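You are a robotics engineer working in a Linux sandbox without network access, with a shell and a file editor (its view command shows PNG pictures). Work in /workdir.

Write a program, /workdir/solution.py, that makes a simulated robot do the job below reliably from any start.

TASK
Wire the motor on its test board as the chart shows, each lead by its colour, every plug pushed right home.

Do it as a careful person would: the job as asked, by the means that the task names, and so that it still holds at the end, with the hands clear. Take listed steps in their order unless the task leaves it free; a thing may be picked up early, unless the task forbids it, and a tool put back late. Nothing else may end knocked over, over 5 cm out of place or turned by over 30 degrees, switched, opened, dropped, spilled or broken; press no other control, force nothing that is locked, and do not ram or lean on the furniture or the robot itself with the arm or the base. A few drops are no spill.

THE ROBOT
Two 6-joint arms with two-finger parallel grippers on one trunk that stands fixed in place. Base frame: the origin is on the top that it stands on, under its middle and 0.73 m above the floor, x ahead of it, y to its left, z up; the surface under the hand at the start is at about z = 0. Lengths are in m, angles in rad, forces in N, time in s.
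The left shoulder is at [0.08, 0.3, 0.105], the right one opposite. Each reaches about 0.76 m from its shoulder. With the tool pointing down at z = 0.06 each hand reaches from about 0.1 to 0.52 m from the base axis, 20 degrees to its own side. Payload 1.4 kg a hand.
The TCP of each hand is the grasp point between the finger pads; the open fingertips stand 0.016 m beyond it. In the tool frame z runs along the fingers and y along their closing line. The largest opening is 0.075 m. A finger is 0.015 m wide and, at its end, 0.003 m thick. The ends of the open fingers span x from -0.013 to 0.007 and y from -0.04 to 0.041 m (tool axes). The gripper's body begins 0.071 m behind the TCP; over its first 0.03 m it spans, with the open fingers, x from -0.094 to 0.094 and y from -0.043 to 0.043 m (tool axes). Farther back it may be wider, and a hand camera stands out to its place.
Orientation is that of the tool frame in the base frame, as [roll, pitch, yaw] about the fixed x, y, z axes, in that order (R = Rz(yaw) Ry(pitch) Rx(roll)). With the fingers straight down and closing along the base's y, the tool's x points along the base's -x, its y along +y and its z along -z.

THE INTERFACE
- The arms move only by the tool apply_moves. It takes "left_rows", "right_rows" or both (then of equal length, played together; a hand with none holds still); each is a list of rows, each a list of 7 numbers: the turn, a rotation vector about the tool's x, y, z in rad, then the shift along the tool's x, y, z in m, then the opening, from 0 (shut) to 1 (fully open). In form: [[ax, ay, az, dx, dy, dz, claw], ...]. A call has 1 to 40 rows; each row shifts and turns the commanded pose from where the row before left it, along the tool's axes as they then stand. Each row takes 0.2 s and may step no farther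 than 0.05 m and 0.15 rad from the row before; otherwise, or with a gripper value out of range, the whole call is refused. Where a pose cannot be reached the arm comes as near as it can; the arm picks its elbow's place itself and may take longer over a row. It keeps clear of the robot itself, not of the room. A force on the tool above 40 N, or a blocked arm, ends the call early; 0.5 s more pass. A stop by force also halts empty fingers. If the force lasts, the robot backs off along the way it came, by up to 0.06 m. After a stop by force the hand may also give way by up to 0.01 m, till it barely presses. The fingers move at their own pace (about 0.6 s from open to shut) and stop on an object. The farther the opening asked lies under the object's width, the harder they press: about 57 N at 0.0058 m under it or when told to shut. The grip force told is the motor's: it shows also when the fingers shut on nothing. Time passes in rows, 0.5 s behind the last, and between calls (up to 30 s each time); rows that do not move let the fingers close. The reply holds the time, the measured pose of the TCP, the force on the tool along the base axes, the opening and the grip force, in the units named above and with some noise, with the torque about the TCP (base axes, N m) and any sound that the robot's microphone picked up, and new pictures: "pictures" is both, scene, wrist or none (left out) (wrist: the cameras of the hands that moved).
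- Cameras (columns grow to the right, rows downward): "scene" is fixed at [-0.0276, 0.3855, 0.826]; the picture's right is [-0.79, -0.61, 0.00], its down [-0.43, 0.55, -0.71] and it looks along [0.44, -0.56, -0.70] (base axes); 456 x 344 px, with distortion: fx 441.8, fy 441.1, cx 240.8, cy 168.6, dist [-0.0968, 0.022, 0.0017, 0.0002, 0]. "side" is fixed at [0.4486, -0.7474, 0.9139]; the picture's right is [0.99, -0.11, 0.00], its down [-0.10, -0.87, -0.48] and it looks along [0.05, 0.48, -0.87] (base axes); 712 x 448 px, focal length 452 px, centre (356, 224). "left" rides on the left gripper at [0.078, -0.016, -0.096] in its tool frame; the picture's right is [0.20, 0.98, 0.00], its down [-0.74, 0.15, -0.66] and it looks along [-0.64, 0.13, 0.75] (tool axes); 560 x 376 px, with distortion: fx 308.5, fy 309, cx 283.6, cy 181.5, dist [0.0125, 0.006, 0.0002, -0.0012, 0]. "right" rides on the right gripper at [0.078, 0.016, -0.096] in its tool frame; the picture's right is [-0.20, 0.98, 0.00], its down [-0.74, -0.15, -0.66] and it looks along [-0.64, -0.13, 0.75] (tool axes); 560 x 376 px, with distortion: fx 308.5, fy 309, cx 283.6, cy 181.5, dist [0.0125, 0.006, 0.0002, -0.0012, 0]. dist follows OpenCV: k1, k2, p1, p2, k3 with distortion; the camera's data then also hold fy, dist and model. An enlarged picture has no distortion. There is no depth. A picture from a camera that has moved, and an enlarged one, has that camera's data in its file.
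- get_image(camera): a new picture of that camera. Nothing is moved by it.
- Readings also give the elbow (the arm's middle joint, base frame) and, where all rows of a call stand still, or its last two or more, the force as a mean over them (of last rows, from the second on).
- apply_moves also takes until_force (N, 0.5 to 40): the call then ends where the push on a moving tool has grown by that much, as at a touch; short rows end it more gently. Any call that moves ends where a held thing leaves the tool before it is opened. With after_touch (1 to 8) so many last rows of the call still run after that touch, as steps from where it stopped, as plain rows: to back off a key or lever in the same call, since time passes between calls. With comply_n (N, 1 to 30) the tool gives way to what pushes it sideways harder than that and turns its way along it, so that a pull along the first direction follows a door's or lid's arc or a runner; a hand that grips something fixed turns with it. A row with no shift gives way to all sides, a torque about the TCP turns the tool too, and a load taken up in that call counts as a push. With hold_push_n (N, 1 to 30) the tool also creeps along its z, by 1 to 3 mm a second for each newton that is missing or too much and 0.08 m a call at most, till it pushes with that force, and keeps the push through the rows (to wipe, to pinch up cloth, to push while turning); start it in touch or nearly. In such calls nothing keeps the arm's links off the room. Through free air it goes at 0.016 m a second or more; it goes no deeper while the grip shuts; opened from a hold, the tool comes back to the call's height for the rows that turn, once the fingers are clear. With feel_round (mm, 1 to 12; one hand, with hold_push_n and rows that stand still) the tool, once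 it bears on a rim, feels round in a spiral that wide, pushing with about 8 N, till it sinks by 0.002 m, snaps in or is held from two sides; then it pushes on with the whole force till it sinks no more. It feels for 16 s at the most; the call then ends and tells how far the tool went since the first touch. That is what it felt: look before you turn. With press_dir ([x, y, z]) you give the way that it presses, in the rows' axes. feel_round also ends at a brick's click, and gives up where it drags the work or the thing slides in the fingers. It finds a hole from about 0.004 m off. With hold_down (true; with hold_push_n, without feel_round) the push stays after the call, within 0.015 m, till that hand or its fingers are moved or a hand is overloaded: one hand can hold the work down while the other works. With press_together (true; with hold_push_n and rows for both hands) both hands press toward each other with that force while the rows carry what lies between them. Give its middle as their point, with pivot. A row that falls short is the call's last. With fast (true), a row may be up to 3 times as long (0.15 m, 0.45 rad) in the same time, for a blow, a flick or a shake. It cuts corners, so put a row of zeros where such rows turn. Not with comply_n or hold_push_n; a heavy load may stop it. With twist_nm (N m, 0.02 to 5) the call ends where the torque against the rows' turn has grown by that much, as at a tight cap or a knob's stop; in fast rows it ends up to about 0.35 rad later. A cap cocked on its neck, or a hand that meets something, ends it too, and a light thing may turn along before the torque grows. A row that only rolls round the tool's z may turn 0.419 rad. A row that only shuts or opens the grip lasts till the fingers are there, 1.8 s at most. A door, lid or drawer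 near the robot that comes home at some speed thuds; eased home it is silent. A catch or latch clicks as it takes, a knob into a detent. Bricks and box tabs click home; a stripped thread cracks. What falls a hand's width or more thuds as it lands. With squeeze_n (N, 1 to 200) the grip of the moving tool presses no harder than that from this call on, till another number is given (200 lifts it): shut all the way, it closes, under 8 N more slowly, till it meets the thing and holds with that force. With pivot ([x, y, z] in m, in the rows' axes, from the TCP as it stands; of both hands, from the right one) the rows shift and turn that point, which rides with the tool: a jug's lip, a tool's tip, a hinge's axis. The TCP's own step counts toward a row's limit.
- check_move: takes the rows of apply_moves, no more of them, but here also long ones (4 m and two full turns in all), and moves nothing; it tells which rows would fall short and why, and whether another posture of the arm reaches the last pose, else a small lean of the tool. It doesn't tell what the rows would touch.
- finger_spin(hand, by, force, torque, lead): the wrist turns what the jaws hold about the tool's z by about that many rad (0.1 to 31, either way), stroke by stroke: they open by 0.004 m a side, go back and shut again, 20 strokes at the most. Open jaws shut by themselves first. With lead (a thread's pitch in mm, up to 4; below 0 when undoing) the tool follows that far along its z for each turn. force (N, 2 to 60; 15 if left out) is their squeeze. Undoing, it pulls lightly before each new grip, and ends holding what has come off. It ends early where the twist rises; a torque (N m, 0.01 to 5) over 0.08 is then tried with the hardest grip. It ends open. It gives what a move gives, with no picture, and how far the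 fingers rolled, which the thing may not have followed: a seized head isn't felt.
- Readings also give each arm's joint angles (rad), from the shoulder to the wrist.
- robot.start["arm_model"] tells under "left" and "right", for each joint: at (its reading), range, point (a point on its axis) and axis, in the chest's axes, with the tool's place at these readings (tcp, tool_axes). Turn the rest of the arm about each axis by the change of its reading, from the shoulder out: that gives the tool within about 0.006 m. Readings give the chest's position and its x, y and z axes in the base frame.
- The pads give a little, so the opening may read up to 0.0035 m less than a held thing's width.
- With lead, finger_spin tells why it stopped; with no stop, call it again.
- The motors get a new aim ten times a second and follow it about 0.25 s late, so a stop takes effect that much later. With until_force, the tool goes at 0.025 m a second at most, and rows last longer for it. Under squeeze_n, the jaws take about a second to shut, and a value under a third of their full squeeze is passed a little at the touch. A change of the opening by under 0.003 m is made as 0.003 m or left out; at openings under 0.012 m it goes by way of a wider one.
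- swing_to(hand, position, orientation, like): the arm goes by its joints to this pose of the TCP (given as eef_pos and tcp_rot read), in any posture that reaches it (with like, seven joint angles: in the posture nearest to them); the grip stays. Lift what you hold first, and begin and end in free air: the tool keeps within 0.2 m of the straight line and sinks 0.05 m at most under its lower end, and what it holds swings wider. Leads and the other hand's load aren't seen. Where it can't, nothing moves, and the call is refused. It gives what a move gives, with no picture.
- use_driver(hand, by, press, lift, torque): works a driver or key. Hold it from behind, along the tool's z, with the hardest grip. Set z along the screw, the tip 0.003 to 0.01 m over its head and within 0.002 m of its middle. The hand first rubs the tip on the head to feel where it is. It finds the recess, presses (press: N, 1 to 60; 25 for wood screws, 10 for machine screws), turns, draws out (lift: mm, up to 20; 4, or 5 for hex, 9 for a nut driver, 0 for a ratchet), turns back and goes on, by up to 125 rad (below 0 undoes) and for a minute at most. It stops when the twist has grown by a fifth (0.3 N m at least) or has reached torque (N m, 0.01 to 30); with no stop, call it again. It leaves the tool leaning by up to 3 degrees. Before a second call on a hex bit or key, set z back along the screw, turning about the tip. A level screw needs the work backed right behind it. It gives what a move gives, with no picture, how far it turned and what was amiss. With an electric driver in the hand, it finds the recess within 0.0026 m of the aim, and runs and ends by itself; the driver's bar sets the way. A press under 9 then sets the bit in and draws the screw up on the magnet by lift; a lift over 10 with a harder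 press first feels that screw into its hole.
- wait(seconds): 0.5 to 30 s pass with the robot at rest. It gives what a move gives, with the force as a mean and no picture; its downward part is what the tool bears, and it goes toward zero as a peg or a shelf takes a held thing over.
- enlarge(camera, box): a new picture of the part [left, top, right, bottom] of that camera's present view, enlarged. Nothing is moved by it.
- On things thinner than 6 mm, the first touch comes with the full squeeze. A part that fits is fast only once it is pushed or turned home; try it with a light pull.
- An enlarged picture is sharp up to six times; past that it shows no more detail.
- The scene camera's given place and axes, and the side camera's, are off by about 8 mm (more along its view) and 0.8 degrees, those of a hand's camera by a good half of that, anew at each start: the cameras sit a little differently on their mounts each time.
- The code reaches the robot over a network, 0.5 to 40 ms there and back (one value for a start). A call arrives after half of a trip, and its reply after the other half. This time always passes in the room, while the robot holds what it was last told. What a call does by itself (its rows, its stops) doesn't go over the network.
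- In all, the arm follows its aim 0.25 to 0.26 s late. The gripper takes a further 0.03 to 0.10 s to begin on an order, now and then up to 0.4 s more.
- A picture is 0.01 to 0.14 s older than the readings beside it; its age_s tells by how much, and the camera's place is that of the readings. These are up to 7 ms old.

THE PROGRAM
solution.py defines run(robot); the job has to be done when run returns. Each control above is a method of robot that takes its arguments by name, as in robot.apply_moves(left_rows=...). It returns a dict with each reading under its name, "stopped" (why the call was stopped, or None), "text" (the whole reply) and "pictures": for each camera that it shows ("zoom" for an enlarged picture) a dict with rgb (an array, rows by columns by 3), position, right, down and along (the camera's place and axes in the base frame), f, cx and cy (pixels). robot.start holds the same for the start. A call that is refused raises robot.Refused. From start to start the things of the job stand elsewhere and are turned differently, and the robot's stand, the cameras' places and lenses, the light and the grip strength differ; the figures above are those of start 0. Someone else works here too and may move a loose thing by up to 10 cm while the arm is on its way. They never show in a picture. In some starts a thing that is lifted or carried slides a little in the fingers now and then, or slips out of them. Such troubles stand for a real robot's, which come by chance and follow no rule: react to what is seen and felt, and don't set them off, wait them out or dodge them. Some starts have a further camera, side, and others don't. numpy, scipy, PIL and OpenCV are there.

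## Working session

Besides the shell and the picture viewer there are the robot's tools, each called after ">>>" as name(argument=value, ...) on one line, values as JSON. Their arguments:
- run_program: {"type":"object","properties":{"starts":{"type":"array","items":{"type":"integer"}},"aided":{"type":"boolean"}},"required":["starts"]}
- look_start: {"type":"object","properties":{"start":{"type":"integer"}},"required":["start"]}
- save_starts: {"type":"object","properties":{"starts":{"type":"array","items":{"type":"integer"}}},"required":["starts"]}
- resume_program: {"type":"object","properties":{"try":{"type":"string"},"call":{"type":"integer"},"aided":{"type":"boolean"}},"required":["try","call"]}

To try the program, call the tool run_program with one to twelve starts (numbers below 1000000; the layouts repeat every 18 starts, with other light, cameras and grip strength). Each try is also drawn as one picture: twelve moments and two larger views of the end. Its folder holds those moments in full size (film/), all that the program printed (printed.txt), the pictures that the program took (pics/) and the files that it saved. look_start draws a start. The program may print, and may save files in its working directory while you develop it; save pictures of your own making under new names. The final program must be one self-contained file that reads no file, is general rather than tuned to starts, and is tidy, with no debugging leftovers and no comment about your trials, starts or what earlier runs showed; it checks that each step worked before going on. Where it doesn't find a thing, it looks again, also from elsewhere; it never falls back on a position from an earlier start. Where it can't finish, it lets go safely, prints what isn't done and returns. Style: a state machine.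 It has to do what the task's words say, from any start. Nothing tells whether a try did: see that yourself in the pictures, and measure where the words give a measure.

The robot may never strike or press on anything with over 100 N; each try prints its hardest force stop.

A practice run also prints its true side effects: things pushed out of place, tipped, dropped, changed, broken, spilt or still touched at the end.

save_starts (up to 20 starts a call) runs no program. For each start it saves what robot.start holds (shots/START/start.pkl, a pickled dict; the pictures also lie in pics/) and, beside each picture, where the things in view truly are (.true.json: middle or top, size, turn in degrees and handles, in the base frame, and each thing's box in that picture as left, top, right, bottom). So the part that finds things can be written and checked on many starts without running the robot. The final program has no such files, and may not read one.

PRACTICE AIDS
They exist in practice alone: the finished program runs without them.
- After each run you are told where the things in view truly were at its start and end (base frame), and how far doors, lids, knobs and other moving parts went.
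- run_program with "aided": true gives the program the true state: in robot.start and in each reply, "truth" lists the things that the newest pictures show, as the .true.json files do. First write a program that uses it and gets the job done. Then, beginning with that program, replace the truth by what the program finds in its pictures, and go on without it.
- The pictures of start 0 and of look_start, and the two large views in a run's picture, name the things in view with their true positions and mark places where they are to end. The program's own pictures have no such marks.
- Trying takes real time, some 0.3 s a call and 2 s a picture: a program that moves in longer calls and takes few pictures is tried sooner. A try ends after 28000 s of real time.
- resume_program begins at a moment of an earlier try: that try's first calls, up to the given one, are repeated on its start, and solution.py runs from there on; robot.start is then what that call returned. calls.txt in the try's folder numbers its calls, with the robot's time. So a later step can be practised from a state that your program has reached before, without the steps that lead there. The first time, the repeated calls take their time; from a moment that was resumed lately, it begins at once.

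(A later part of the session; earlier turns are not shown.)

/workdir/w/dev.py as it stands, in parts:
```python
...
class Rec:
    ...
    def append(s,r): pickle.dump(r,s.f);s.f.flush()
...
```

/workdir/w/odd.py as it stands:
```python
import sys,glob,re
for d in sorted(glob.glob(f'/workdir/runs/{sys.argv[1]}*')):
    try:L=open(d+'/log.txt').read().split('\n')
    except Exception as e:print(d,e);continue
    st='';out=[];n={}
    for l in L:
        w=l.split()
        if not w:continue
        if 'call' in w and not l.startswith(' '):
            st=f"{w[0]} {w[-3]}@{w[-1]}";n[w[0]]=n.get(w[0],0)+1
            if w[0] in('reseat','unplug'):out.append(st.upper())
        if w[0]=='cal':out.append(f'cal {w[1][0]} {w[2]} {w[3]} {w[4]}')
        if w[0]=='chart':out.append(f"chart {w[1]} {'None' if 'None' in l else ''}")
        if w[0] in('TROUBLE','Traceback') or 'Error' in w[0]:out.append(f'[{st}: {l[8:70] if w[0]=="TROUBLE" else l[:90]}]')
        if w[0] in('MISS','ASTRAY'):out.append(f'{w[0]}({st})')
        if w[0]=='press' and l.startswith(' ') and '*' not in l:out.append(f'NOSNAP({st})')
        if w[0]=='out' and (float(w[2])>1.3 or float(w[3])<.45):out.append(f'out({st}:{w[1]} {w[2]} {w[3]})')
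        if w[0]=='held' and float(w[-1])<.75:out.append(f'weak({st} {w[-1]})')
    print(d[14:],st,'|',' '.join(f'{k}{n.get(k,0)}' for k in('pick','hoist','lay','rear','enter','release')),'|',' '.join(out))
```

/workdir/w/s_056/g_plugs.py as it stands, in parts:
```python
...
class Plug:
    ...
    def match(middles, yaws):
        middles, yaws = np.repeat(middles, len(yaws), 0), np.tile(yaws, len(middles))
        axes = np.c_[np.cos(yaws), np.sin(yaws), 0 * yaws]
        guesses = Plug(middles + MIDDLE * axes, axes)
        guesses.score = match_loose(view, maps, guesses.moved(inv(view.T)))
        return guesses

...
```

>>> run_program(starts=[119,136,161,37,39,45,48,49,51])

```text
start 119: the program ran to its end; ended at 1808 s after 1644 calls; force stops 0; side effects: none; picture: runs/061_start119/film.png
truly, at the start (base frame, m): brown lead middle [0.416, -0.27, 0.002]; brown plug middle [0.389, -0.158, 0.006], turned 10.0 degrees; brown plug middle [0.425, -0.156, 0.006], turned 6.0 degrees; blue lead middle [0.233, -0.16, 0.002]; blue plug middle [0.213, -0.048, 0.006], turned 5.0 degrees; blue plug middle [0.248, -0.045, 0.006], turned 5.0 degrees; green lead middle [0.564, -0.196, 0.002]; green plug middle [0.507, -0.096, 0.006], turned 26.0 degrees; green plug middle [0.541, -0.084, 0.006], turned 22.0 degrees; red lead middle [0.344, -0.164, 0.004]; red plug middle [0.375, -0.052, 0.006], turned -29.0 degrees; red plug middle [0.407, -0.07, 0.006], turned -30.0 degrees; white lead middle [0.32, -0.272, 0.002]; white plug middle [0.261, -0.174, 0.006], turned 26.0 degrees; white plug middle [0.294, -0.16, 0.006], turned 23.0 degrees; wiring chart middle [0.526, 0.219, 0.133], turned -93.0 degrees
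truly, at the end (base frame, m): brown lead middle [0.309, 0.215, 0.092]; brown plug middle [0.227, 0.21, 0.061], turned 129.0 degrees; brown plug middle [0.264, 0.286, 0.061], turned 165.0 degrees; blue lead middle [0.2, 0.293, 0.073]; blue plug middle [0.22, 0.281, 0.061], turned 136.0 degrees; blue plug middle [0.182, 0.206, 0.061], turned -154.0 degrees; green lead middle [0.232, 0.199, 0.083]; green plug middle [0.175, 0.276, 0.061], turned 141.0 degrees; green plug middle [0.187, 0.161, 0.061], turned -25.0 degrees; red lead middle [0.305, 0.082, 0.096]; red plug middle [0.244, 0.048, 0.061], turned 133.0 degrees; red plug middle [0.236, 0.122, 0.061], turned 98.0 degrees; white lead middle [0.263, 0.086, 0.104]; white plug middle [0.191, 0.117, 0.061], turned 165.0 degrees; white plug middle [0.199, 0.043, 0.061], turned 115.0 degrees; motor test board middle [0.266, 0.177, 0.048], turned -84.0 degrees

start 136: the program ran to its end; ended at 1982 s after 1762 calls; force stops 0; side effects: none; picture: runs/061_start136/film.png
truly, at the start (base frame, m): brown lead middle [0.428, -0.277, 0.002]; brown plug middle [0.394, -0.168, 0.006], turned 14.0 degrees; brown plug middle [0.43, -0.163, 0.006], turned 10.0 degrees; blue lead middle [0.139, -0.177, 0.002]; blue plug middle [0.124, -0.063, 0.006], turned 1.0 degrees; blue plug middle [0.16, -0.064, 0.006], turned 1.0 degrees; green lead middle [0.502, -0.275, 0.002]; green plug middle [0.495, -0.16, 0.006], turned 0.0 degrees; green plug middle [0.531, -0.164, 0.006], turned -4.0 degrees; red lead middle [0.33, -0.227, 0.002]; red plug middle [0.314, -0.114, 0.006], turned 71.0 degrees; red plug middle [0.35, -0.114, 0.006], turned 174.0 degrees; white lead middle [0.226, -0.206, 0.002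]; white plug middle [0.224, -0.091, 0.006], turned -2.0 degrees; white plug middle [0.26, -0.096, 0.006], turned -6.0 degrees; motor test board middle [0.273, 0.171, 0.048], turned -83.0 degrees
truly, at the end (base frame, m): brown lead middle [0.312, 0.202, 0.098]; brown plug middle [0.234, 0.204, 0.061], turned 175.0 degrees; brown plug middle [0.27, 0.28, 0.061], turned -157.0 degrees; blue lead middle [0.268, 0.245, 0.105]; blue plug middle [0.226, 0.274, 0.061], turned 92.0 degrees; blue plug middle [0.19, 0.198, 0.061], turned -172.0 degrees; green lead middle [0.247, 0.226, 0.102]; green plug middle [0.181, 0.269, 0.061], turned -132.0 degrees; green plug middle [0.195, 0.154, 0.061], turned 8.0 degrees; red lead middle [0.296, 0.092, 0.078]; red plug middle [0.254, 0.042, 0.061], turned 161.0 degrees; red plug middle [0.245, 0.115, 0.061], turned 95.0 degrees; white lead middle [0.261, 0.079, 0.077]; white plug middle [0.209, 0.036, 0.061], turned 123.0 degrees; white plug middle [0.2, 0.11, 0.061], turned 108.0 degrees; motor test board middle [0.273, 0.171, 0.048], turned -83.0 degrees

start 161: the program ran to its end; ended at 1703 s after 1634 calls; force stops 0; side effects: none; picture: runs/061_start161/film.png
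truly, at the start (base frame, m): brown lead middle [0.392, -0.247, 0.004]; brown plug middle [0.398, -0.132, 0.006], turned -9.0 degrees; brown plug middle [0.433, -0.141, 0.006], turned -11.0 degrees; blue lead middle [0.135, -0.175, 0.002]; blue plug middle [0.126, -0.061, 0.006], turned -2.0 degrees; blue plug middle [0.162, -0.064, 0.006], turned -2.0 degrees; green lead middle [0.46, -0.228, 0.002]; green plug middle [0.472, -0.113, 0.006], turned 160.0 degrees; green plug middle [0.506, -0.124, 0.006], turned -9.0 degrees; red lead middle [0.388, -0.175, 0.002]; red plug middle [0.374, -0.067, 0.006], turned 171.0 degrees; red plug middle [0.409, -0.058, 0.006], turned 17.0 degrees; white lead middle [0.221, -0.197, 0.002]; white plug middle [0.22, -0.082, 0.006], turned -3.0 degrees; white plug middle [0.256, -0.088, 0.006], turned -7.0 degrees; wiring chart middle [0.549, 0.158, 0.133], turned -85.0 degrees
truly, at the end (base frame, m): brown lead middle [0.286, 0.19, 0.099]; brown plug middle [0.215, 0.201, 0.061], turned 175.0 degrees; brown plug middle [0.252, 0.277, 0.061], turned 132.0 degrees; blue lead middle [0.193, 0.184, 0.079]; blue plug middle [0.207, 0.272, 0.061], turned -160.0 degrees; blue plug middle [0.17, 0.196, 0.061], turned -152.0 degrees; green lead middle [0.221, 0.235, 0.088]; green plug middle [0.163, 0.267, 0.061], turned -129.0 degrees; green plug middle [0.175, 0.152, 0.061], turned 36.0 degrees; red lead middle [0.278, 0.086, 0.073]; red plug middle [0.233, 0.039, 0.061], turned 140.0 degrees; red plug middle [0.225, 0.113, 0.061], turned 77.0 degrees; white lead middle [0.241, 0.075, 0.093]; white plug middle [0.188, 0.034, 0.061], turned 153.0 degrees; white plug middle [0.18, 0.108, 0.061], turned 60.0 degrees; motor test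 board middle [0.254, 0.168, 0.048], turned -84.0 degrees

start 37: the program ran to its end; ended at 1908 s after 1775 calls; force stops 0; side effects: none; picture: runs/061_start37/film.png
truly, at the start (base frame, m): brown lead middle [0.427, -0.263, 0.002]; brown plug middle [0.396, -0.152, 0.006], turned 12.0 degrees; brown plug middle [0.432, -0.148, 0.006], turned 8.0 degrees; blue lead middle [0.162, -0.236, 0.002]; blue plug middle [0.108, -0.134, 0.006], turned 21.0 degrees; blue plug middle [0.142, -0.123, 0.006], turned 21.0 degrees; green lead middle [0.484, -0.232, 0.002]; green plug middle [0.468, -0.118, 0.006], turned 5.0 degrees; green plug middle [0.504, -0.119, 0.006], turned 1.0 degrees; red lead middle [0.308, -0.181, 0.003]; red plug middle [0.319, -0.073, 0.006], turned 160.0 degrees; red plug middle [0.351, -0.07, 0.006], turned 162.0 degrees; white lead middle [0.265, -0.186, 0.003]; white plug middle [0.201, -0.089, 0.006], turned -153.0 degrees; white plug middle [0.234, -0.077, 0.006], turned -158.0 degrees; motor test board middle [0.282, 0.168, 0.048], turned -87.0 degrees
truly, at the end (base frame, m): brown lead middle [0.297, 0.237, 0.077]; brown plug middle [0.245, 0.203, 0.061], turned -149.0 degrees; brown plug middle [0.285, 0.277, 0.061], turned -19.0 degrees; blue lead middle [0.278, 0.256, 0.075]; blue plug middle [0.241, 0.274, 0.061], turned -138.0 degrees; blue plug middle [0.2, 0.201, 0.061], turned -175.0 degrees; green lead middle [0.23, 0.197, 0.084]; green plug middle [0.196, 0.272, 0.061], turned -117.0 degrees; green plug middle [0.202, 0.156, 0.061], turned -29.0 degrees; red lead middle [0.223, 0.077, 0.07]; red plug middle [0.249, 0.114, 0.061], turned 66.0 degrees; red plug middle [0.254, 0.04,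 0.061], turned -22.0 degrees; white lead middle [0.259, 0.077, 0.078]; white plug middle [0.209, 0.038, 0.061], turned 114.0 degrees; white plug middle [0.205, 0.112, 0.061], turned 51.0 degrees; motor test board middle [0.282, 0.168, 0.048], turned -87.0 degrees

start 39: the program ran to its end; ended at 1232 s after 1156 calls; force stops 0; side effects: none; picture: runs/061_start39/film.png
truly, at the start (base frame, m): brown lead middle [0.682, -0.305, 0.002]; brown plug middle [0.583, -0.247, 0.006], turned 57.0 degrees; brown plug middle [0.605, -0.219, 0.006], turned 53.0 degrees; blue lead middle [0.467, -0.528, 0.002]; blue plug middle [0.389, -0.444, 0.006], turned 36.0 degrees; blue plug middle [0.419, -0.424, 0.006], turned 36.0 degrees; green lead middle [0.712, -0.261, 0.002]; green plug middle [0.622, -0.189, 0.006], turned 48.0 degrees; green plug middle [0.649, -0.165, 0.006], turned 44.0 degrees; red lead middle [0.619, -0.363, 0.002]; red plug middle [0.528, -0.294, 0.006], turned 115.0 degrees; red plug middle [0.554, -0.269, 0.006], turned -142.0 degrees; white lead middle [0.585, -0.438, 0.002]; white plug middle [0.499, -0.362, 0.006], turned 45.0 degrees; white plug middle [0.527, -0.339, 0.006], turned 41.0 degrees; motor test board middle [0.353, -0.158, 0.048], turned -48.0 degrees
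truly, at the end (base frame, m): brown lead middle [0.365, -0.105, 0.097]; brown plug middle [0.302, -0.154, 0.061], turned -173.0 degrees; brown plug middle [0.288, -0.071, 0.061], turned -116.0 degrees; blue lead middle [0.333, -0.143, 0.102]; blue plug middle [0.268, -0.184, 0.061], turned 173.0 degrees; blue plug middle [0.254, -0.101, 0.061], turned -179.0 degrees; green lead middle [0.219, -0.165, 0.077]; green plug middle [0.298, -0.217, 0.061], turned -147.0 degrees; green plug middle [0.221, -0.131, 0.061], turned 2.0 degrees; red lead middle [0.422, -0.209, 0.07]; red plug middle [0.411, -0.275, 0.061], turned 170.0 degrees; red plug middle [0.361, -0.22, 0.061], turned 157.0 degrees; white lead middle [0.397, -0.246, 0.085]; white plug middle [0.377, -0.305, 0.061], turned 163.0 degrees; white plug middle [0.328, -0.25, 0.061], turned 69.0 degrees; motor test board middle [0.353, -0.158, 0.048], turned -48.0 degrees

start 45: the program ran to its end; ended at 1441 s after 1393 calls; force stops 0; side effects: none; picture: runs/061_start45/film.png
truly, at the start (base frame, m): brown lead middle [0.389, -0.2, 0.004]; brown plug middle [0.412, -0.09, 0.006], turned 160.0 degrees; brown plug middle [0.446, -0.102, 0.006], turned -19.0 degrees; blue lead middle [0.171, -0.211, 0.002]; blue plug middle [0.219, -0.107, 0.006], turned -32.0 degrees; blue plug middle [0.249, -0.128, 0.006], turned -32.0 degrees; green lead middle [0.486, -0.265, 0.002]; green plug middle [0.523, -0.156, 0.006], turned -22.0 degrees; green plug middle [0.555, -0.173, 0.006], turned -26.0 degrees; red lead middle [0.37, -0.299, 0.004]; red plug middle [0.379, -0.186, 0.006], turned -10.0 degrees; red plug middle [0.408, -0.191, 0.006], turned -13.0 degrees; white lead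 middle [0.331, -0.273, 0.002]; white plug middle [0.296, -0.163, 0.006], turned 12.0 degrees; white plug middle [0.32, -0.161, 0.006], turned -170.0 degrees; motor test board middle [0.326, 0.131, 0.048], turned -85.0 degrees
truly, at the end (base frame, m): brown lead middle [0.359, 0.155, 0.099]; brown plug middle [0.288, 0.165, 0.061], turned 155.0 degrees; brown plug middle [0.327, 0.24, 0.061], turned -135.0 degrees; blue lead middle [0.32, 0.164, 0.099]; blue plug middle [0.243, 0.161, 0.061], turned -179.0 degrees; blue plug middle [0.282, 0.236, 0.061], turned -132.0 degrees; green lead middle [0.221, 0.192, 0.076]; green plug middle [0.237, 0.232, 0.061], turned -175.0 degrees; green plug middle [0.247, 0.117, 0.061], turned 11.0 degrees; red lead middle [0.347, 0.018, 0.079]; red plug middle [0.303, 0.003, 0.061], turned 135.0 degrees; red plug middle [0.296, 0.076, 0.061], turned 87.0 degrees; white lead middle [0.31, 0.021, 0.078]; white plug middle [0.258, -0.001, 0.061], turned 118.0 degrees; white plug middle [0.251, 0.072, 0.061], turned 45.0 degrees; motor test board middle [0.326, 0.131, 0.048], turned -85.0 degrees

start 48: the program ran to its end; ended at 1409 s after 1261 calls; force stops 0; side effects: none; picture: runs/061_start48/film.png
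truly, at the start (base frame, m): brown lead middle [0.376, -0.208, 0.003]; brown plug middle [0.357, -0.094, 0.006], turned 179.0 degrees; brown plug middle [0.393, -0.096, 0.006], turned -179.0 degrees; blue lead middle [0.274, -0.248, 0.004]; blue plug middle [0.193, -0.166, 0.006], turned -170.0 degrees; blue plug middle [0.223, -0.145, 0.006], turned -146.0 degrees; green lead middle [0.554, -0.283, 0.002]; green plug middle [0.586, -0.173, 0.006], turned -19.0 degrees; green plug middle [0.618, -0.188, 0.006], turned -23.0 degrees; red lead middle [0.422, -0.297, 0.002]; red plug middle [0.363, -0.198, 0.006], turned 18.0 degrees; red plug middle [0.411, -0.182, 0.006], turned -168.0 degrees; white lead middle [0.256, -0.279, 0.004]; white plug middle [0.276, -0.166, 0.006], turned 146.0 degrees; white plug middle [0.311, -0.178, 0.006], turned 160.0 degrees; motor test board middle [0.341, 0.121, 0.048], turned -92.0 degrees
truly, at the end (base frame, m): brown lead middle [0.372, 0.204, 0.078]; brown plug middle [0.308, 0.16, 0.061], turned 167.0 degrees; brown plug middle [0.356, 0.228, 0.061], turned -90.0 degrees; blue lead middle [0.289, 0.236, 0.077]; blue plug middle [0.311, 0.23, 0.061], turned -165.0 degrees; blue plug middle [0.263, 0.161, 0.061], turned -170.0 degrees; green lead middle [0.258, 0.197, 0.081]; green plug middle [0.261, 0.117, 0.061], turned 162.0 degrees; green plug middle [0.266, 0.232, 0.061], turned -4.0 degrees; red lead middle [0.36, 0.009, 0.081]; red plug middle [0.301, -0.003, 0.061], turned 132.0 degrees; red plug middle [0.304, 0.071, 0.061], turned 83.0 degrees; white lead middle [0.273, 0.033, 0.1]; white plug middle [0.259, 0.072, 0.061], turned -169.0 degrees; white plug middle [0.256, -0.001, 0.061], turned -134.0 degrees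; motor test board middle [0.341, 0.121, 0.048], turned -92.0 degrees

start 49: the program ran to its end; ended at 1591 s after 1505 calls; force stops 0; side effects: none; picture: runs/061_start49/film.png
truly, at the start (base frame, m): brown lead middle [0.406, -0.268, 0.002]; brown plug middle [0.396, -0.154, 0.006], turned 2.0 degrees; brown plug middle [0.432, -0.157, 0.006], turned -2.0 degrees; blue lead middle [0.194, -0.201, 0.003]; blue plug middle [0.134, -0.103, 0.006], turned 23.0 degrees; blue plug middle [0.167, -0.09, 0.006], turned 21.0 degrees; green lead middle [0.532, -0.261, 0.002]; green plug middle [0.486, -0.156, 0.006], turned 21.0 degrees; green plug middle [0.52, -0.147, 0.006], turned 17.0 degrees; red lead middle [0.359, -0.196, 0.002]; red plug middle [0.343, -0.082, 0.006], turned 62.0 degrees; red plug middle [0.379, -0.083, 0.006], turned 173.0 degrees; white lead middle [0.239, -0.214, 0.003]; white plug middle [0.227, -0.1, 0.006], turned 1.0 degrees; white plug middle [0.262, -0.102, 0.006], turned -3.0 degrees; motor test board middle [0.292, 0.136, 0.048], turned -90.0 degrees
truly, at the end (base frame, m): brown lead middle [0.337, 0.164, 0.099]; brown plug middle [0.258, 0.173, 0.061], turned 165.0 degrees; brown plug middle [0.303, 0.244, 0.061], turned -154.0 degrees; blue lead middle [0.288, 0.163, 0.102]; blue plug middle [0.212, 0.174, 0.061], turned 85.0 degrees; blue plug middle [0.258, 0.244, 0.061], turned 124.0 degrees; green lead middle [0.227, 0.232, 0.092]; green plug middle [0.212, 0.13, 0.061], turned 158.0 degrees; green plug middle [0.213, 0.245, 0.061], turned -16.0 degrees; red lead middle [0.304, 0.021, 0.081]; red plug middle [0.256, 0.01, 0.061], turned 129.0 degrees; red plug middle [0.257, 0.084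, 0.061], turned 113.0 degrees; white lead middle [0.267, 0.023, 0.081]; white plug middle [0.211, 0.011, 0.061], turned 113.0 degrees; white plug middle [0.212, 0.085, 0.061], turned -10.0 degrees; motor test board middle [0.292, 0.136, 0.048], turned -90.0 degrees

start 51: the program ran to its end; ended at 1720 s after 1543 calls; force stops 0; side effects: none; picture: runs/061_start51/film.png
truly, at the start (base frame, m): brown lead middle [0.476, -0.311, 0.003]; brown plug middle [0.437, -0.2, 0.006], turned 52.0 degrees; brown plug middle [0.487, -0.196, 0.007], turned 93.0 degrees; blue lead middle [0.182, -0.297, 0.002]; blue plug middle [0.219, -0.189, 0.006], turned -25.0 degrees; blue plug middle [0.251, -0.205, 0.006], turned -25.0 degrees; green lead middle [0.648, -0.265, 0.002]; green plug middle [0.586, -0.168, 0.006], turned 29.0 degrees; green plug middle [0.619, -0.154, 0.006], turned 25.0 degrees; red lead middle [0.478, -0.195, 0.002]; red plug middle [0.396, -0.116, 0.006], turned -147.0 degrees; red plug middle [0.424, -0.094, 0.006], turned -146.0 degrees; white lead middle [0.285, -0.221, 0.002]; white plug middle [0.278, -0.106, 0.006], turned 0.0 degrees; white plug middle [0.314, -0.11, 0.006], turned -4.0 degrees; motor test board middle [0.302, 0.12, 0.048], turned -88.0 degrees
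truly, at the end (base frame, m): brown lead middle [0.326, 0.132, 0.101]; brown plug middle [0.266, 0.156, 0.061], turned 150.0 degrees; brown plug middle [0.309, 0.228, 0.061], turned 147.0 degrees; blue lead middle [0.223, 0.232, 0.068]; blue plug middle [0.264, 0.227, 0.061], turned 173.0 degrees; blue plug middle [0.221, 0.155, 0.061], turned 159.0 degrees; green lead middle [0.205, 0.186, 0.073]; green plug middle [0.222, 0.11, 0.061], turned -165.0 degrees; green plug middle [0.219, 0.226, 0.061], turned 11.0 degrees; red lead middle [0.258, 0.026, 0.071]; red plug middle [0.271, -0.007, 0.061], turned 127.0 degrees; red plug middle [0.269, 0.067, 0.061], turned 115.0 degrees; white lead middle [0.28, 0.024, 0.082]; white plug middle [0.224, 0.066, 0.061], turned -64.0 degrees; white plug middle [0.226, -0.008, 0.061], turned 144.0 degrees; motor test board middle [0.302, 0.12, 0.048], turned -88.0 degrees
```

```bash
cd /workdir && cd w && python3 odd.py 061 2>&1 | cut -c1-220 | head -120
```

```text
061_start119 finish None@1639 | pick18 hoist5 lay4 rear21 enter12 release12 | cal l 9 0.72 True chart 0.82  [rear N@494: a move was stopped: stopped in row 4 (left hand): the held thi] [rear N@564: a move was stopped: st
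061_start136 finish None@1757 | pick19 hoist5 lay6 rear20 enter15 release12 | cal l 8 0.93 True chart 0.83  [rear N@476: a move was stopped: stopped in row 4 (left hand): the held thi] [rear PE@831: a move was stopped: s
061_start161 finish None@1629 | pick14 hoist5 lay4 rear15 enter16 release12 | cal l 9 0.99 False chart 0.79  ASTRAY(press U2@391) ASTRAY(press U2@391) NOSNAP(press U2@391) ASTRAY(press U2@451) ASTRAY(press U2@451) ASTRAY
061_start37 finish None@1769 | pick16 hoist5 lay5 rear16 enter16 release13 | cal l 8 0.57 True chart 0.82  NOSNAP(press N@561) NOSNAP(press E@1006) NOSNAP(press E@1058) MISS(enter E@1102) out(release E@1147:E 2.1 0.76) R
061_start39 finish None@1151 | pick10 hoist5 lay0 rear10 enter10 release10 | cal r 9 0.68 True chart 0.84 
061_start45 finish None@1387 | pick14 hoist5 lay4 rear14 enter11 release10 | cal l 9 0.79 True chart 0.85  cal r 8 0.83 True MISS(enter Z2@1308) out(inspect Z2@1358:U1 0.6 0.43) out(inspect None@1365:U1 0.4 0.0) out(insp
061_start48 finish None@1255 | pick13 hoist5 lay3 rear14 enter10 release10 | cal l 8 1.01 True chart 0.83  cal r 9 0.82 True out(inspect Z2@1235:U1 1.5 0.45)
061_start49 finish None@1500 | pick16 hoist5 lay6 rear16 enter14 release10 | cal l 8 0.82 True chart 0.73  MISS(enter L@287) MISS(enter E@673) MISS(enter E@695) NOSNAP(press Z2@1391) ASTRAY(press Z2@1455) out(inspect Z2@
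061_start51 finish None@1538 | pick16 hoist5 lay5 rear18 enter12 release10 | cal l 9 0.67 True chart 0.84  MISS(enter L@287) ASTRAY(press L@315) NOSNAP(press L@315) [rear N@552: a move was stopped: stopped in row 4 (left
```

View /workdir/runs/061_start119/film.png

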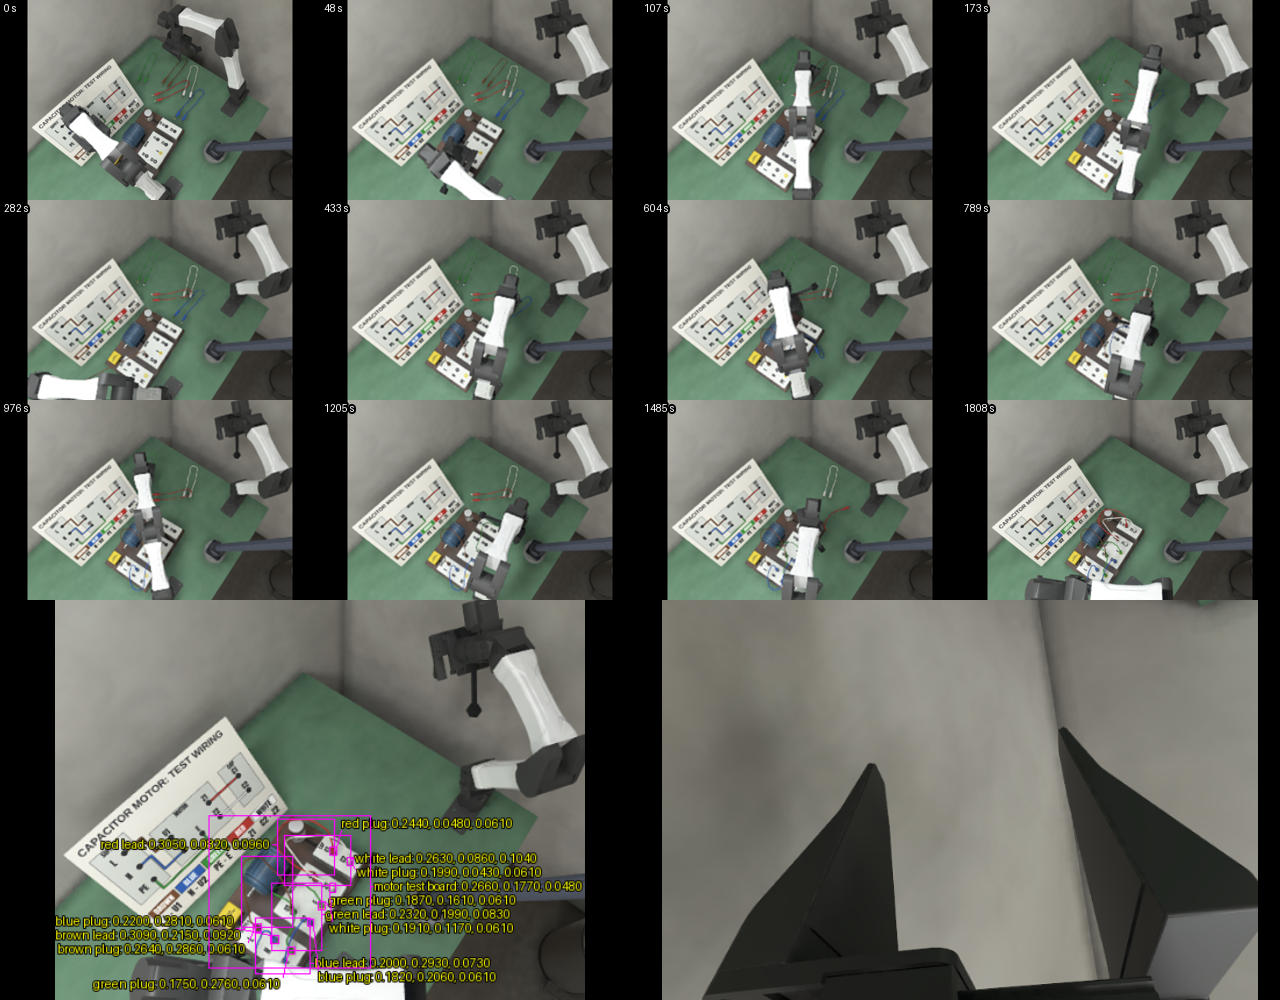

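```bash
cd /workdir/w && python3 odd.py 061 2>&1; awk '{ if ($0 !~ /#D$/) print length }' ../s/*.py | sort -n | awk '{a[int($1/10)*10]++} END{for(k in a) print k, a[k]}' | sort -n | tail -8; python3 -c "import pyflakes" ; python3 -c "import black"; python3 -c "import pycodestyle"; python3 --version
```

```text
061_start119 finish None@1639 | pick18 hoist5 lay4 rear21 enter12 release12 | cal l 9 0.72 True chart 0.82  [rear N@494: a move was stopped: stopped in row 4 (left hand): the held thi] [rear N@564: a move was stopped: stopped in row 4 (left hand): the held thi] [pick N@598: the grip missed the plug] [rear N@662: a move was stopped: stopped in row 4 (left hand): the held thi]
061_start136 finish None@1757 | pick19 hoist5 lay6 rear20 enter15 release12 | cal l 8 0.93 True chart 0.83  [rear N@476: a move was stopped: stopped in row 4 (left hand): the held thi] [rear PE@831: a move was stopped: stopped in row 7 (left hand): the held thi] [rear PE@879: a move was stopped: stopped in row 7 (left hand): the held thi] weak(hover PE@1025 0.54) weak(enter PE@1041 0.56) MISS(enter PE@1041) NOSNAP(press C1@1271) MISS(enter Z2@1679) out(inspect None@1747:C1 -0.4 0.44)
061_start161 finish None@1629 | pick14 hoist5 lay4 rear15 enter16 release12 | cal l 9 0.99 False chart 0.79  ASTRAY(press U2@391) ASTRAY(press U2@391) NOSNAP(press U2@391) ASTRAY(press U2@451) ASTRAY(press U2@451) ASTRAY(press U2@451) ASTRAY(press U2@451) NOSNAP(press U2@451) ASTRAY(press U2@511) NOSNAP(press E@1028) MISS(enter Z2@1556)
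061_start37 finish None@1769 | pick16 hoist5 lay5 rear16 enter16 release13 | cal l 8 0.57 True chart 0.82  NOSNAP(press N@561) NOSNAP(press E@1006) NOSNAP(press E@1058) MISS(enter E@1102) out(release E@1147:E 2.1 0.76) RESEAT E@1155 out(reseat E@1155:E 2.5 0.6) NOSNAP(press E@1165) [rear Z1@1356: a move was stopped: stopped in row 4 (left hand): the held thi]
061_start39 finish None@1151 | pick10 hoist5 lay0 rear10 enter10 release10 | cal r 9 0.68 True chart 0.84 
061_start45 finish None@1387 | pick14 hoist5 lay4 rear14 enter11 release10 | cal l 9 0.79 True chart 0.85  cal r 8 0.83 True MISS(enter Z2@1308) out(inspect Z2@1358:U1 0.6 0.43) out(inspect None@1365:U1 0.4 0.0) out(inspect None@1377:C1 0.4 0.18)
061_start48 finish None@1255 | pick13 hoist5 lay3 rear14 enter10 release10 | cal l 8 1.01 True chart 0.83  cal r 9 0.82 True out(inspect Z2@1235:U1 1.5 0.45)
061_start49 finish None@1500 | pick16 hoist5 lay6 rear16 enter14 release10 | cal l 8 0.82 True chart 0.73  MISS(enter L@287) MISS(enter E@673) MISS(enter E@695) NOSNAP(press Z2@1391) ASTRAY(press Z2@1455) out(inspect Z2@1475:U1 0.6 0.07) out(inspect None@1482:U1 0.7 0.29) out(inspect None@1482:E -0.1 0.44)
061_start51 finish None@1538 | pick16 hoist5 lay5 rear18 enter12 release10 | cal l 9 0.67 True chart 0.84  MISS(enter L@287) ASTRAY(press L@315) NOSNAP(press L@315) [rear N@552: a move was stopped: stopped in row 4 (left hand): the held thi] [rear N@632: a move was stopped: stopped in row 4 (left hand): the held thi] cal r 10 0.77 True
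90 99
100 91
110 75
120 66
130 37
140 21
150 5
160 1
Python 3.13.15Traceback (most recent call last):
  File "<string>", line 1, in <module>
    import pyflakes
ModuleNotFoundError: No module named 'pyflakes'
Traceback (most recent call last):
  File "<string>", line 1, in <module>
    import black
ModuleNotFoundError: No module named 'black'
Traceback (most recent call last):
  File "<string>", line 1, in <module>
    import pycodestyle
ModuleNotFoundError: No module named 'pycodestyle'
```

```bash
cd /workdir/w && cat g2.py; cat f.py; python3 g2.py 061_start119 440 740 | cut -c1-200
```

```text
import sys,glob,re
d=sorted(glob.glob(f'/workdir/runs/{sys.argv[1]}*'))[0];rg=list(zip(*[iter(map(int,sys.argv[2:]))]*2));c=0;last=''
for l in open(d+'/log.txt'):
    m=re.search(r' call (\d+)$',l)
    if m:c=int(m.group(1))
    if any(a<=c<=b for a,b in rg) and not re.match(r'  (ASTRAY)|choose|plan ',l):
        l=re.sub(r'(\.\d)\d+(?=[^\n]*\])',r'\1',l) if l.startswith('  lying') or l.startswith('  gap') else l
        l=re.sub(r' +',' ',l.rstrip())[:130]
        if l[:8]!=' why lef' or last[:8]!=l[:8]:print(l)
        last=l
# f.py run tag(s) cols scale [first [count]]
exec(open('/workdir/w/lib.py').read())
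a=sys.argv;d=last() if a[1]=='-' else sorted(glob.glob(f'/workdir/runs/{a[1]}*'))[0];R=[r for r in load(d) if r['tag'] in a[2].split(',')]
sel=list(enumerate(R))
if len(a)>5:
    sel=[sel[int(i)] for i in a[5].split(',') if i] if ',' in a[5] else sel[int(a[5]):][:int(a[6]) if len(a)>6 else 99]
ims=[]
for n,r in sel:
    if 'im' in r:ims.append(label(np.ascontiguousarray(r['im'][...,::-1]),r['text']));continue
    v=fat(r['v']);im=bgr(v.whole)
    for c,ps in r.get('loose',{}).items():
        for tip,ax,sc in ps:
            uv=v.pixels(np.array([tip,tip-.055*ax]));dots(im,uv[0],(0,255,255),2);dots(im,uv[1],(255,0,255),2);cv2.putText(im,f'{c[:2]}{sc:.1f}',tuple(uv[1].astype(int)),0,.45,(0,255,255),1)
    if 'held' in r:
        p=Plug(*r['held']).moved(inv(r['mount']));dots(im,v.project(plug_points(p.tip,p.axis,plug_edges()[0])),(0,255,255))
    if 'fit' in r:
        p=Plug(*r['fit']).moved(inv(v.T));dots(im,v.project(plug_points(p.tip,p.axis,plug_edges()[0])),(0,255,255))
    if r.get('CB') is not None:dots(im,v.project(ap(r['CB'],EDGE)),(255,0,255))
    ims.append(label(im,f"{n} {r['tag']} {r['socket']}"))
print(d,len(R));show(ims,int(a[3]),float(a[4]))
seek blue N call 441
 plan left [-0.224 -0.001 0.006] 162 1.89 1 [12. 0. 5.] 21
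approach blue N call 444
 lying True [ 7.1 -4.9 0. ] 14 1.9 fit [-1.6 6.1 9.9] [ -1.1 -23.7] 0.62
pick blue N call 448
 lying True [ 3.6 -6.7 -9.9] 4 1.9 fit [-2.9 6.3 9.7] [ -3.8 -24.3] 0.63
 gap 0.0 [2.6 1.7 4.3] 0.268 -11.1
 grip 0.0105 [-2.304 3.443 4.253] 70
rear blue N call 463
 hold ('N',) left 29 1.14
 site [ 0.114 -0.107 0.028] 90 [55.938 14. ]
 wall [ 1.9 -0.2]
 arc 3.3:39+14/27 2.3:25+14/30 1.5:12+14/32
 held [16.893 0.335 39.041] [41.783 0.357] 1.03
rear blue N call 494
 hold ('N',) left 29 1.14
 site [ 0.114 -0.107 0.028] 90 [27.783 14. ]
 wall [-5.5 -0.8]
TROUBLE a move was stopped: stopped in row 4 (left hand): the held thing left the tool; the commanded pose is now the measured one
drop blue N call 507
locate blue N call 511
 located [1.341 0.417 0.822] 0.2 8 10 10 6 8 10 6 10 10 10
seek blue N call 514
 plan left [ 0.057 -0.137 0.006] 72 1.74 1 [ 0. 0. -5.] 0
approach blue N call 517
 lying True [ 2.1 -8.5 0. ] -12 1.4 fit [ 4.7 -0.4 11.4] [ 3.2 16.3] 0.62
pick blue N call 521
 lying True [ -3.8 -0.0 -11.4] -5 1.5 fit [ 4.7 0.5 10.5] [ 5.5 15.6 ] 0.6
 gap 0.0 [-0.8 -3.6 5.6] 0.253 -12.4
 grip 0.0105 [-2.455 -5.696 4.486] 101
rear blue N call 536
 hold ('N',) left 29 1.14
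 site [ 0.114 -0.107 0.028] 103 [66. 35.196]
 wall [0. 1.5]
 arc 3.3:46+35/24 2.3:29+35/29 1.5:22+29/33 1.5:20+23/33 2.2:15+15/34
 held [18.641 0.042 36.385] [42.576 -0.196] 1.07
rear blue N call 564
 hold ('N',) left 29 1.14
 site [ 0.114 -0.107 0.028] 90 [28.576 14. ]
 wall [-3.3 -0.1]
TROUBLE a move was stopped: stopped in row 4 (left hand): the held thing left the tool; the commanded pose is now the measured one
drop blue N call 575
locate blue N call 579
 located [ 0.881 1.816 -0.247] 0.2 4 7 10 8 8 10 10 10 10 0
seek blue N call 582
 plan left [ 0.111 -0.13 0.006] 154 1.61 1 [-48. 15. -5.] 233
approach blue N call 594
 lying True [-1.2 -1.4 0. ] -1 1.5 fit [ 0.1 -0.3 0.8 ] [-1.6 0.5] 0.8
pick blue N call 598
 lying True [-4.5 1.2 -0.8 ] -2 1.5 fit [ 2.0 -0.4 1.2] [-1.9 0.2] 0.6
 gap 0.0 [-0.7 3.2 -7.1] 0.176 -5.4
 grip 0.0011 [ -3.824 -13.193 15.32 ] 72
TROUBLE the grip missed the plug
drop blue N call 614
seek blue N call 617
 plan left [ 0.093 -0.147 0.006] 144 1.76 1 [0. 0. 5.] 7
approach blue N call 620
 lying True [ 1.2 -3.9 -0. ] 3 1.9 fit [0.8 2.8 4.7] [ 0.7 -14.0] 0.7
pick blue N call 624
 lying True [ 1.3 -1.2 -4.7] 0 1.9 fit [-0.3 1.3 4.1] [ 0.0 -14.0] 0.71
 gap 0.0 [ 0.0 -2.3 3.7] 0.037 -10.4
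 grip 0.0105 [-5.499 1.05 6.084] 80
rear blue N call 637
 hold ('N',) left 29 1.14
 site [ 0.114 -0.107 0.028] 90 [66. 14.421]
 wall [-1.7 -0.9]
 arc 3.3:52+14/28 2.3:39+14/30 1.5:31+14/32 1.5:22+14/33 1.5:16+14/34
 held [15.097 0.147 36.118] [41.838 0.092] 1.0
rear blue N call 662
 hold ('N',) left 29 1.14
 site [ 0.114 -0.107 0.028] 90 [27.838 14. ]
 wall [-5.2 0.8]
TROUBLE a move was stopped: stopped in row 4 (left hand): the held thing left the tool; the commanded pose is now the measured one
drop blue N call 678
locate blue N call 682
 located [-0.979 -0.042 -0.798] 0.0 8 10 6 8 6 7 7 6 10 4
seek blue N call 685
 plan left [ 0.095 -0.129 0.006] 146 1.66 1 [-48. 0. -5.] 172
approach blue N call 688
 lying True [ -2.3 -10.8 0. ] -4 1.7 fit [2.5 1.3 9.5] [-2.1 14.3] 0.69
pick blue N call 692
 lying True [-3.7 -0.5 -9.5] 5 1.7 fit [3.4 0.3 9.4] [-5.3 14.1] 0.64
 gap 0.0 [-0.7 -4.6 5.6] 0.229 -12.5
 grip 0.0108 [-2.691 12.554 2.586] 103
rear blue N call 705
lay blue N call 705
 laid [ 0.06 -0.21 0.006] 10
seek blue N call 716
 plan left [ 0.052 -0.2 0.006] -154 1.95 1 [ 0. 0. -5.] 0
approach blue N call 719
 lying True [-0.1 -1.5 0. ] 0 1.9 fit [-0.7 1.5 2.5] [-1.4 -1.2] 0.81
pick blue N call 723
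 lying True [ 0.2 -0.4 -2.5] 1 1.9 fit [-0.3 0.4 2.6 ] [-1.4 -1.2] 0.77
 gap 0.0 [ 0.2 -0.4 1.9] 0.331 -8.4
 grip 0.0105 [-2.811 1.937 8.212] 84
rear blue N call 736
 hold ('N',) left 29 1.14
 site [ 0.114 -0.107 0.028] 90 [66. 17.963]
 wall [-3.4 -0.6]
 arc 3.3:50+18/27 2.3:38+18/29 1.5:30+15/34 1.5:22+15/34 1.5:15+14/34
 held [15.145 0.181 41.119] [37.479 0.131] 1.0
```

```bash
cd /workdir && for d in runs/05[46]_* runs/061_*; do awk -v d=$d '/^(rear|pick) /{st=$0} /^  site/{site=$0} /^  wall/{wall=$0} /^  grip /{grip=$0} /^  plan/{plan=$0} /TROUBLE.*held thi/{print d, st, "|", plan, "|", grip, "|", site, "|", wall}' $d/log.txt; done | sed 's/runs\///' | cut -c1-260
```

```text
054_start100 rear brown L call 281 |   plan left [-0.249  0.044  0.006] 176 1.57 1 [0. 0. 0.] 4 |   grip 0.0105 [-2.678  1.03   6.234] 80 |   site [ 0.156 -0.089  0.028] -167 [27.754 14.   ] |   wall [-2.8  1.6]
054_start107 rear blue N call 435 |   plan left [-0.285  0.028  0.006] 169 1.97 1 [  0.   0. -15.] 7 |   grip 0.0105 [-1.329  0.252 10.41 ] 77 |   site [ 0.114 -0.107  0.028] 90 [62.745 14.   ] |   wall [-0.7 -0.3]
054_start40 rear brown L call 207 |   plan left [-0.276 -0.009  0.006] -178 1.9 1 [ 0.  0. -5.] 0 |   grip 0.0107 [-2.565  3.381  5.373] 73 |   site [ 0.156 -0.089  0.028] -167 [59.063 14.   ] |   wall [-0.4  2.6]
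054_start42 rear white C2 call 525 |   plan right [0.261 0.001 0.006] -7 1.85 1 [ 0.  0. -5.] 0 |   grip 0.0104 [-0.092 -1.398  5.665] 74 |   site [-0.128 -0.107  0.028] 90 [26.716 14.   ] |   wall [-4.5 -1.3]
054_start83 rear blue N call 545 |   plan left [-0.216  0.018  0.006] 173 1.71 1 [ 0.  0. 10.] 10 |   grip 0.0106 [-3.529  1.894  4.433] 66 |   site [ 0.114 -0.107  0.028] 90 [29.647 14.   ] |   wall [-4.8  1.7]
056_start118 rear blue N call 625 |   plan left [-0.274  0.007  0.006] -179 1.82 1 [ 0.  0. -5.] 0 |   grip 0.0107 [-2.615  1.349  9.771] 86 |   site [ 0.114 -0.107  0.028] 90 [66.    19.595] |   wall [-1.4 -1.4]
056_start143 rear blue N call 451 |   plan left [-0.283  0.024  0.006] 170 1.85 1 [  0.   0. -10.] 4 |   grip 0.0105 [ 0.338  1.455 10.057] 82 |   site [ 0.114 -0.107  0.028] 90 [66.    15.834] |   wall [-1.1 -0.6]
056_start43 rear blue N call 479 |   plan right [-0.237 -0.025  0.006] 173 1.87 1 [12.  0.  0.] 18 |   grip 0.0107 [-2.595  2.848  3.427] 70 |   site [ 0.156 -0.089  0.028] -154 [56.235 14.   ] |   wall [-0.5  2.7]
056_start56 rear brown L call 239 |   plan left [-0.247  0.038  0.006] -178 1.84 1 [0. 0. 0.] 4 |   grip 0.0107 [-3.554  0.329  5.901] 81 |   site [ 0.156 -0.089  0.028] -167 [66.    14.851] |   wall [1.4 6.2]
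056_start56 rear green PE call 909 |   plan left [ 0.244 -0.146  0.006] -58 1.76 1 [ 0.  0. -5.] 0 |   grip 0.0105 [-1.383 -2.574  5.476] 80 |   site [ 0.138 -0.107  0.028] 90 [66.    14.116] |   wall [-0.9 -0.7]
056_start56 rear green PE call 970 |   plan left [ 0.082 -0.187  0.006] 164 1.73 1 [ 0. 10. -5.] 15 |   grip 0.0107 [-1.81  -5.115 12.229] 84 |   site [ 0.126 -0.107  0.028] 90 [66.    18.337] |   wall [-0.6 -1.1]
056_start56 rear green PE call 1016 |   plan left [ 0.127 -0.185  0.006] 167 1.89 1 [0. 0. 5.] 7 |   grip 0.0107 [-6.261  1.386  5.296] 85 |   site [ 0.126 -0.107  0.028] 90 [66.    19.346] |   wall [-2.1 -0.5]
061_start119 rear blue N call 494 |   plan left [-0.224 -0.001  0.006] 162 1.89 1 [12.  0.  5.] 21 |   grip 0.0105 [-2.304  3.443  4.253] 70 |   site [ 0.114 -0.107  0.028] 90 [27.783 14.   ] |   wall [-5.5 -0.8]
061_start119 rear blue N call 564 |   plan left [ 0.057 -0.137  0.006] 72 1.74 1 [ 0.  0. -5.] 0 |   grip 0.0105 [-2.455 -5.696  4.486] 101 |   site [ 0.114 -0.107  0.028] 90 [28.576 14.   ] |   wall [-3.3 -0.1]
061_start119 rear blue N call 662 |   plan left [ 0.093 -0.147  0.006] 144 1.76 1 [0. 0. 5.] 7 |   grip 0.0105 [-5.499  1.05   6.084] 80 |   site [ 0.114 -0.107  0.028] 90 [27.838 14.   ] |   wall [-5.2  0.8]
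061_start136 rear blue N call 476 |   plan left [-0.289  0.023  0.006] 169 1.92 1 [  0.   0. -15.] 7 |   grip 0.0105 [-0.665 -1.174 10.434] 76 |   site [ 0.114 -0.107  0.028] 90 [61.663 14.   ] |   wall [-1.3  1.3]
061_start136 rear green PE call 831 |   plan left [ 0.246 -0.177  0.006] -55 1.93 1 [  0.   0. -10.] 4 |   grip 0.0105 [-0.904 -2.332 10.474] 81 |   site [ 0.138 -0.107  0.028] 90 [66.    15.131] |   wall [-1.2  0.5]
061_start136 rear green PE call 879 |   plan left [ 0.126 -0.159  0.006] 163 1.83 1 [0. 0. 0.] 4 |   grip 0.0105 [-4.939  1.276  9.234] 90 |   site [ 0.126 -0.107  0.028] 90 [66.    23.708] |   wall [-1.7  2.3]
061_start37 rear red Z1 call 1356 |   plan left [ 0.325 -0.165  0.006] -79 1.6 1 [ 0.  0. -5.] 0 |   grip 0.0105 [-0.534 -0.457  6.904] 88 |   site [ 0.156 -0.089  0.028] -167 [66.    22.231] |   wall [-1.8  1. ]
061_start51 rear blue N call 552 |   plan left [-0.211 -0.001  0.006] 180 1.64 1 [ 0.  0. 10.] 10 |   grip 0.0105 [-2.86   3.075  3.565] 69 |   site [ 0.114 -0.107  0.028] 90 [31.39 14.  ] |   wall [-4.4 -1.2]
061_start51 rear blue N call 632 |   plan left [ 0.062 -0.171  0.006] 141 1.67 1 [0. 0. 5.] 7 |   grip 0.0106 [-7.05   1.532 10.01 ] 96 |   site [ 0.114 -0.107  0.028] 90 [26.23 14.  ] |   wall [-4.6  0.6]
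```

```bash
cd /workdir/w && cat > t90.py <<'E'
import glob,re,numpy as np,pickle
rows=[]
for d in sorted(glob.glob('/workdir/runs/05[46]_*')+glob.glob('/workdir/runs/06[1-9]_*')):
    L=open(d+'/log.txt').read().split('\n');cur=None;prev='';rel={};grip=None
    for l in L:
        m=re.match(r'(\w+) (\w*) (\w*) call (\d+)',l)
        if m:
            if cur and 'site' in cur: rows.append(cur)
            st,col,so,c=m.groups();cur=None
            if st=='release': rel.setdefault(col,set()).add(so)
            if st=='rear': cur=dict(run=d.split('/')[-1],col=col,so=so,call=int(c),second=prev=='rear',anch=len(rel.get(col,()))>0,grip=grip)
            prev=st;continue
        num=[float(x) for x in re.findall(r'-?\d+\.?\d*',l)]
        if l.startswith('  grip '):grip=num
        if cur is None: continue
        if l.startswith('  site'):cur['site']=num
        if l.startswith('  wall'):cur['wall']=num
        if l.startswith('  arc'):cur['arc']=l[6:]
        if l.startswith('  held'):cur['held']=num
        if l.startswith('TROUBLE'):cur['tr']=l[8:]
pickle.dump(rows,open('rear.pkl','wb'))
for sec in (0,1):
  for an in (0,1):
    R=[r for r in rows if r['second']==sec and r['anch']==an]
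    print('second',sec,'anch',an,len(R),'trouble',sum('tr' in r for r in R),'angles',np.percentile([r['held'][3] for r in R if 'held' in r] or [0],[10,50,90]).round(0), 'over40',sum(r['held'][3]>40 for r in R if 'held' in r))
for r in rows:
    if r['second']:print(r['run'],r['so'],r['call'],r['anch'],r['site'],r.get('wall'),r.get('arc'),r.get('held'),r.get('tr','')[:40])
E
python3 t90.py
```

```text
second 0 anch 0 136 trouble 1 angles [28. 32. 36.] over40 1
second 0 anch 1 159 trouble 14 angles [25. 31. 40.] over40 13
second 1 anch 0 1 trouble 0 angles [37. 37. 37.] over40 0
second 1 anch 1 13 trouble 8 angles [33. 34. 35.] over40 0
054_start100 L 281 True [0.156, -0.089, 0.028, -167.0, 27.754, 14.0] [-2.8, 1.6] None None a move was stopped: stopped in row 5 (le
054_start19 E 686 False [0.156, -0.089, 0.028, 180.0, 23.036, 17.0] [-5.0, 5.3] 3.3:17+17/23 3.1:15+17/23 [13.694, 0.331, 44.557, 37.368, -0.124, 0.98] 
054_start42 C2 525 True [-0.128, -0.107, 0.028, 90.0, 26.716, 14.0] [-4.5, -1.3] None None a move was stopped: stopped in row 4 (ri
054_start42 C2 659 True [-0.158, -0.012, 0.028, 0.0, 28.275, 14.0] [-3.0, 1.9] 3.3:19+14/27 2.9:15+14/27 [15.644, -0.181, 42.382, 34.971, -0.253, 0.9] 
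054_start83 N 545 True [0.114, -0.107, 0.028, 90.0, 29.647, 14.0] [-4.8, 1.7] None None a move was stopped: stopped in row 4 (le
056_start101 L 242 True [0.156, -0.089, 0.028, -167.0, 26.21, 14.0] [-2.7, 6.0] 3.3:13+14/25 [13.14, 0.131, 42.756, 33.319, -0.162, 1.02] 
061_start119 L 261 True [0.156, -0.089, 0.028, -167.0, 26.597, 14.0] [-4.2, 2.4] 3.3:21+15/29 3.2:15+15/30 [11.787, 0.266, 40.928, 35.539, 0.382, 0.92] 
061_start119 N 494 True [0.114, -0.107, 0.028, 90.0, 27.783, 14.0] [-5.5, -0.8] None None a move was stopped: stopped in row 4 (le
061_start119 N 564 True [0.114, -0.107, 0.028, 90.0, 28.576, 14.0] [-3.3, -0.1] None None a move was stopped: stopped in row 4 (le
061_start119 N 662 True [0.114, -0.107, 0.028, 90.0, 27.838, 14.0] [-5.2, 0.8] None None a move was stopped: stopped in row 4 (le
061_start136 L 244 True [0.156, -0.089, 0.028, -167.0, 27.113, 14.0] [-5.5, 4.5] 3.3:22+15/27 3.2:16+14/30 3.1:14+14/30 [11.026, 0.358, 40.926, 34.238, 0.319, 0.96] 
061_start161 L 220 True [0.156, -0.089, 0.028, -167.0, 27.254, 14.0] [-2.1, 2.9] 3.3:16+13/27 2.6:17+14/27 3.1:11+14/27 [12.636, -0.12, 43.558, 31.965, -0.047, 1.03] 
061_start51 N 552 True [0.114, -0.107, 0.028, 90.0, 31.39, 14.0] [-4.4, -1.2] None None a move was stopped: stopped in row 4 (le
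061_start51 N 632 True [0.114, -0.107, 0.028, 90.0, 26.23, 14.0] [-4.6, 0.6] None None a move was stopped: stopped in row 4 (le
```

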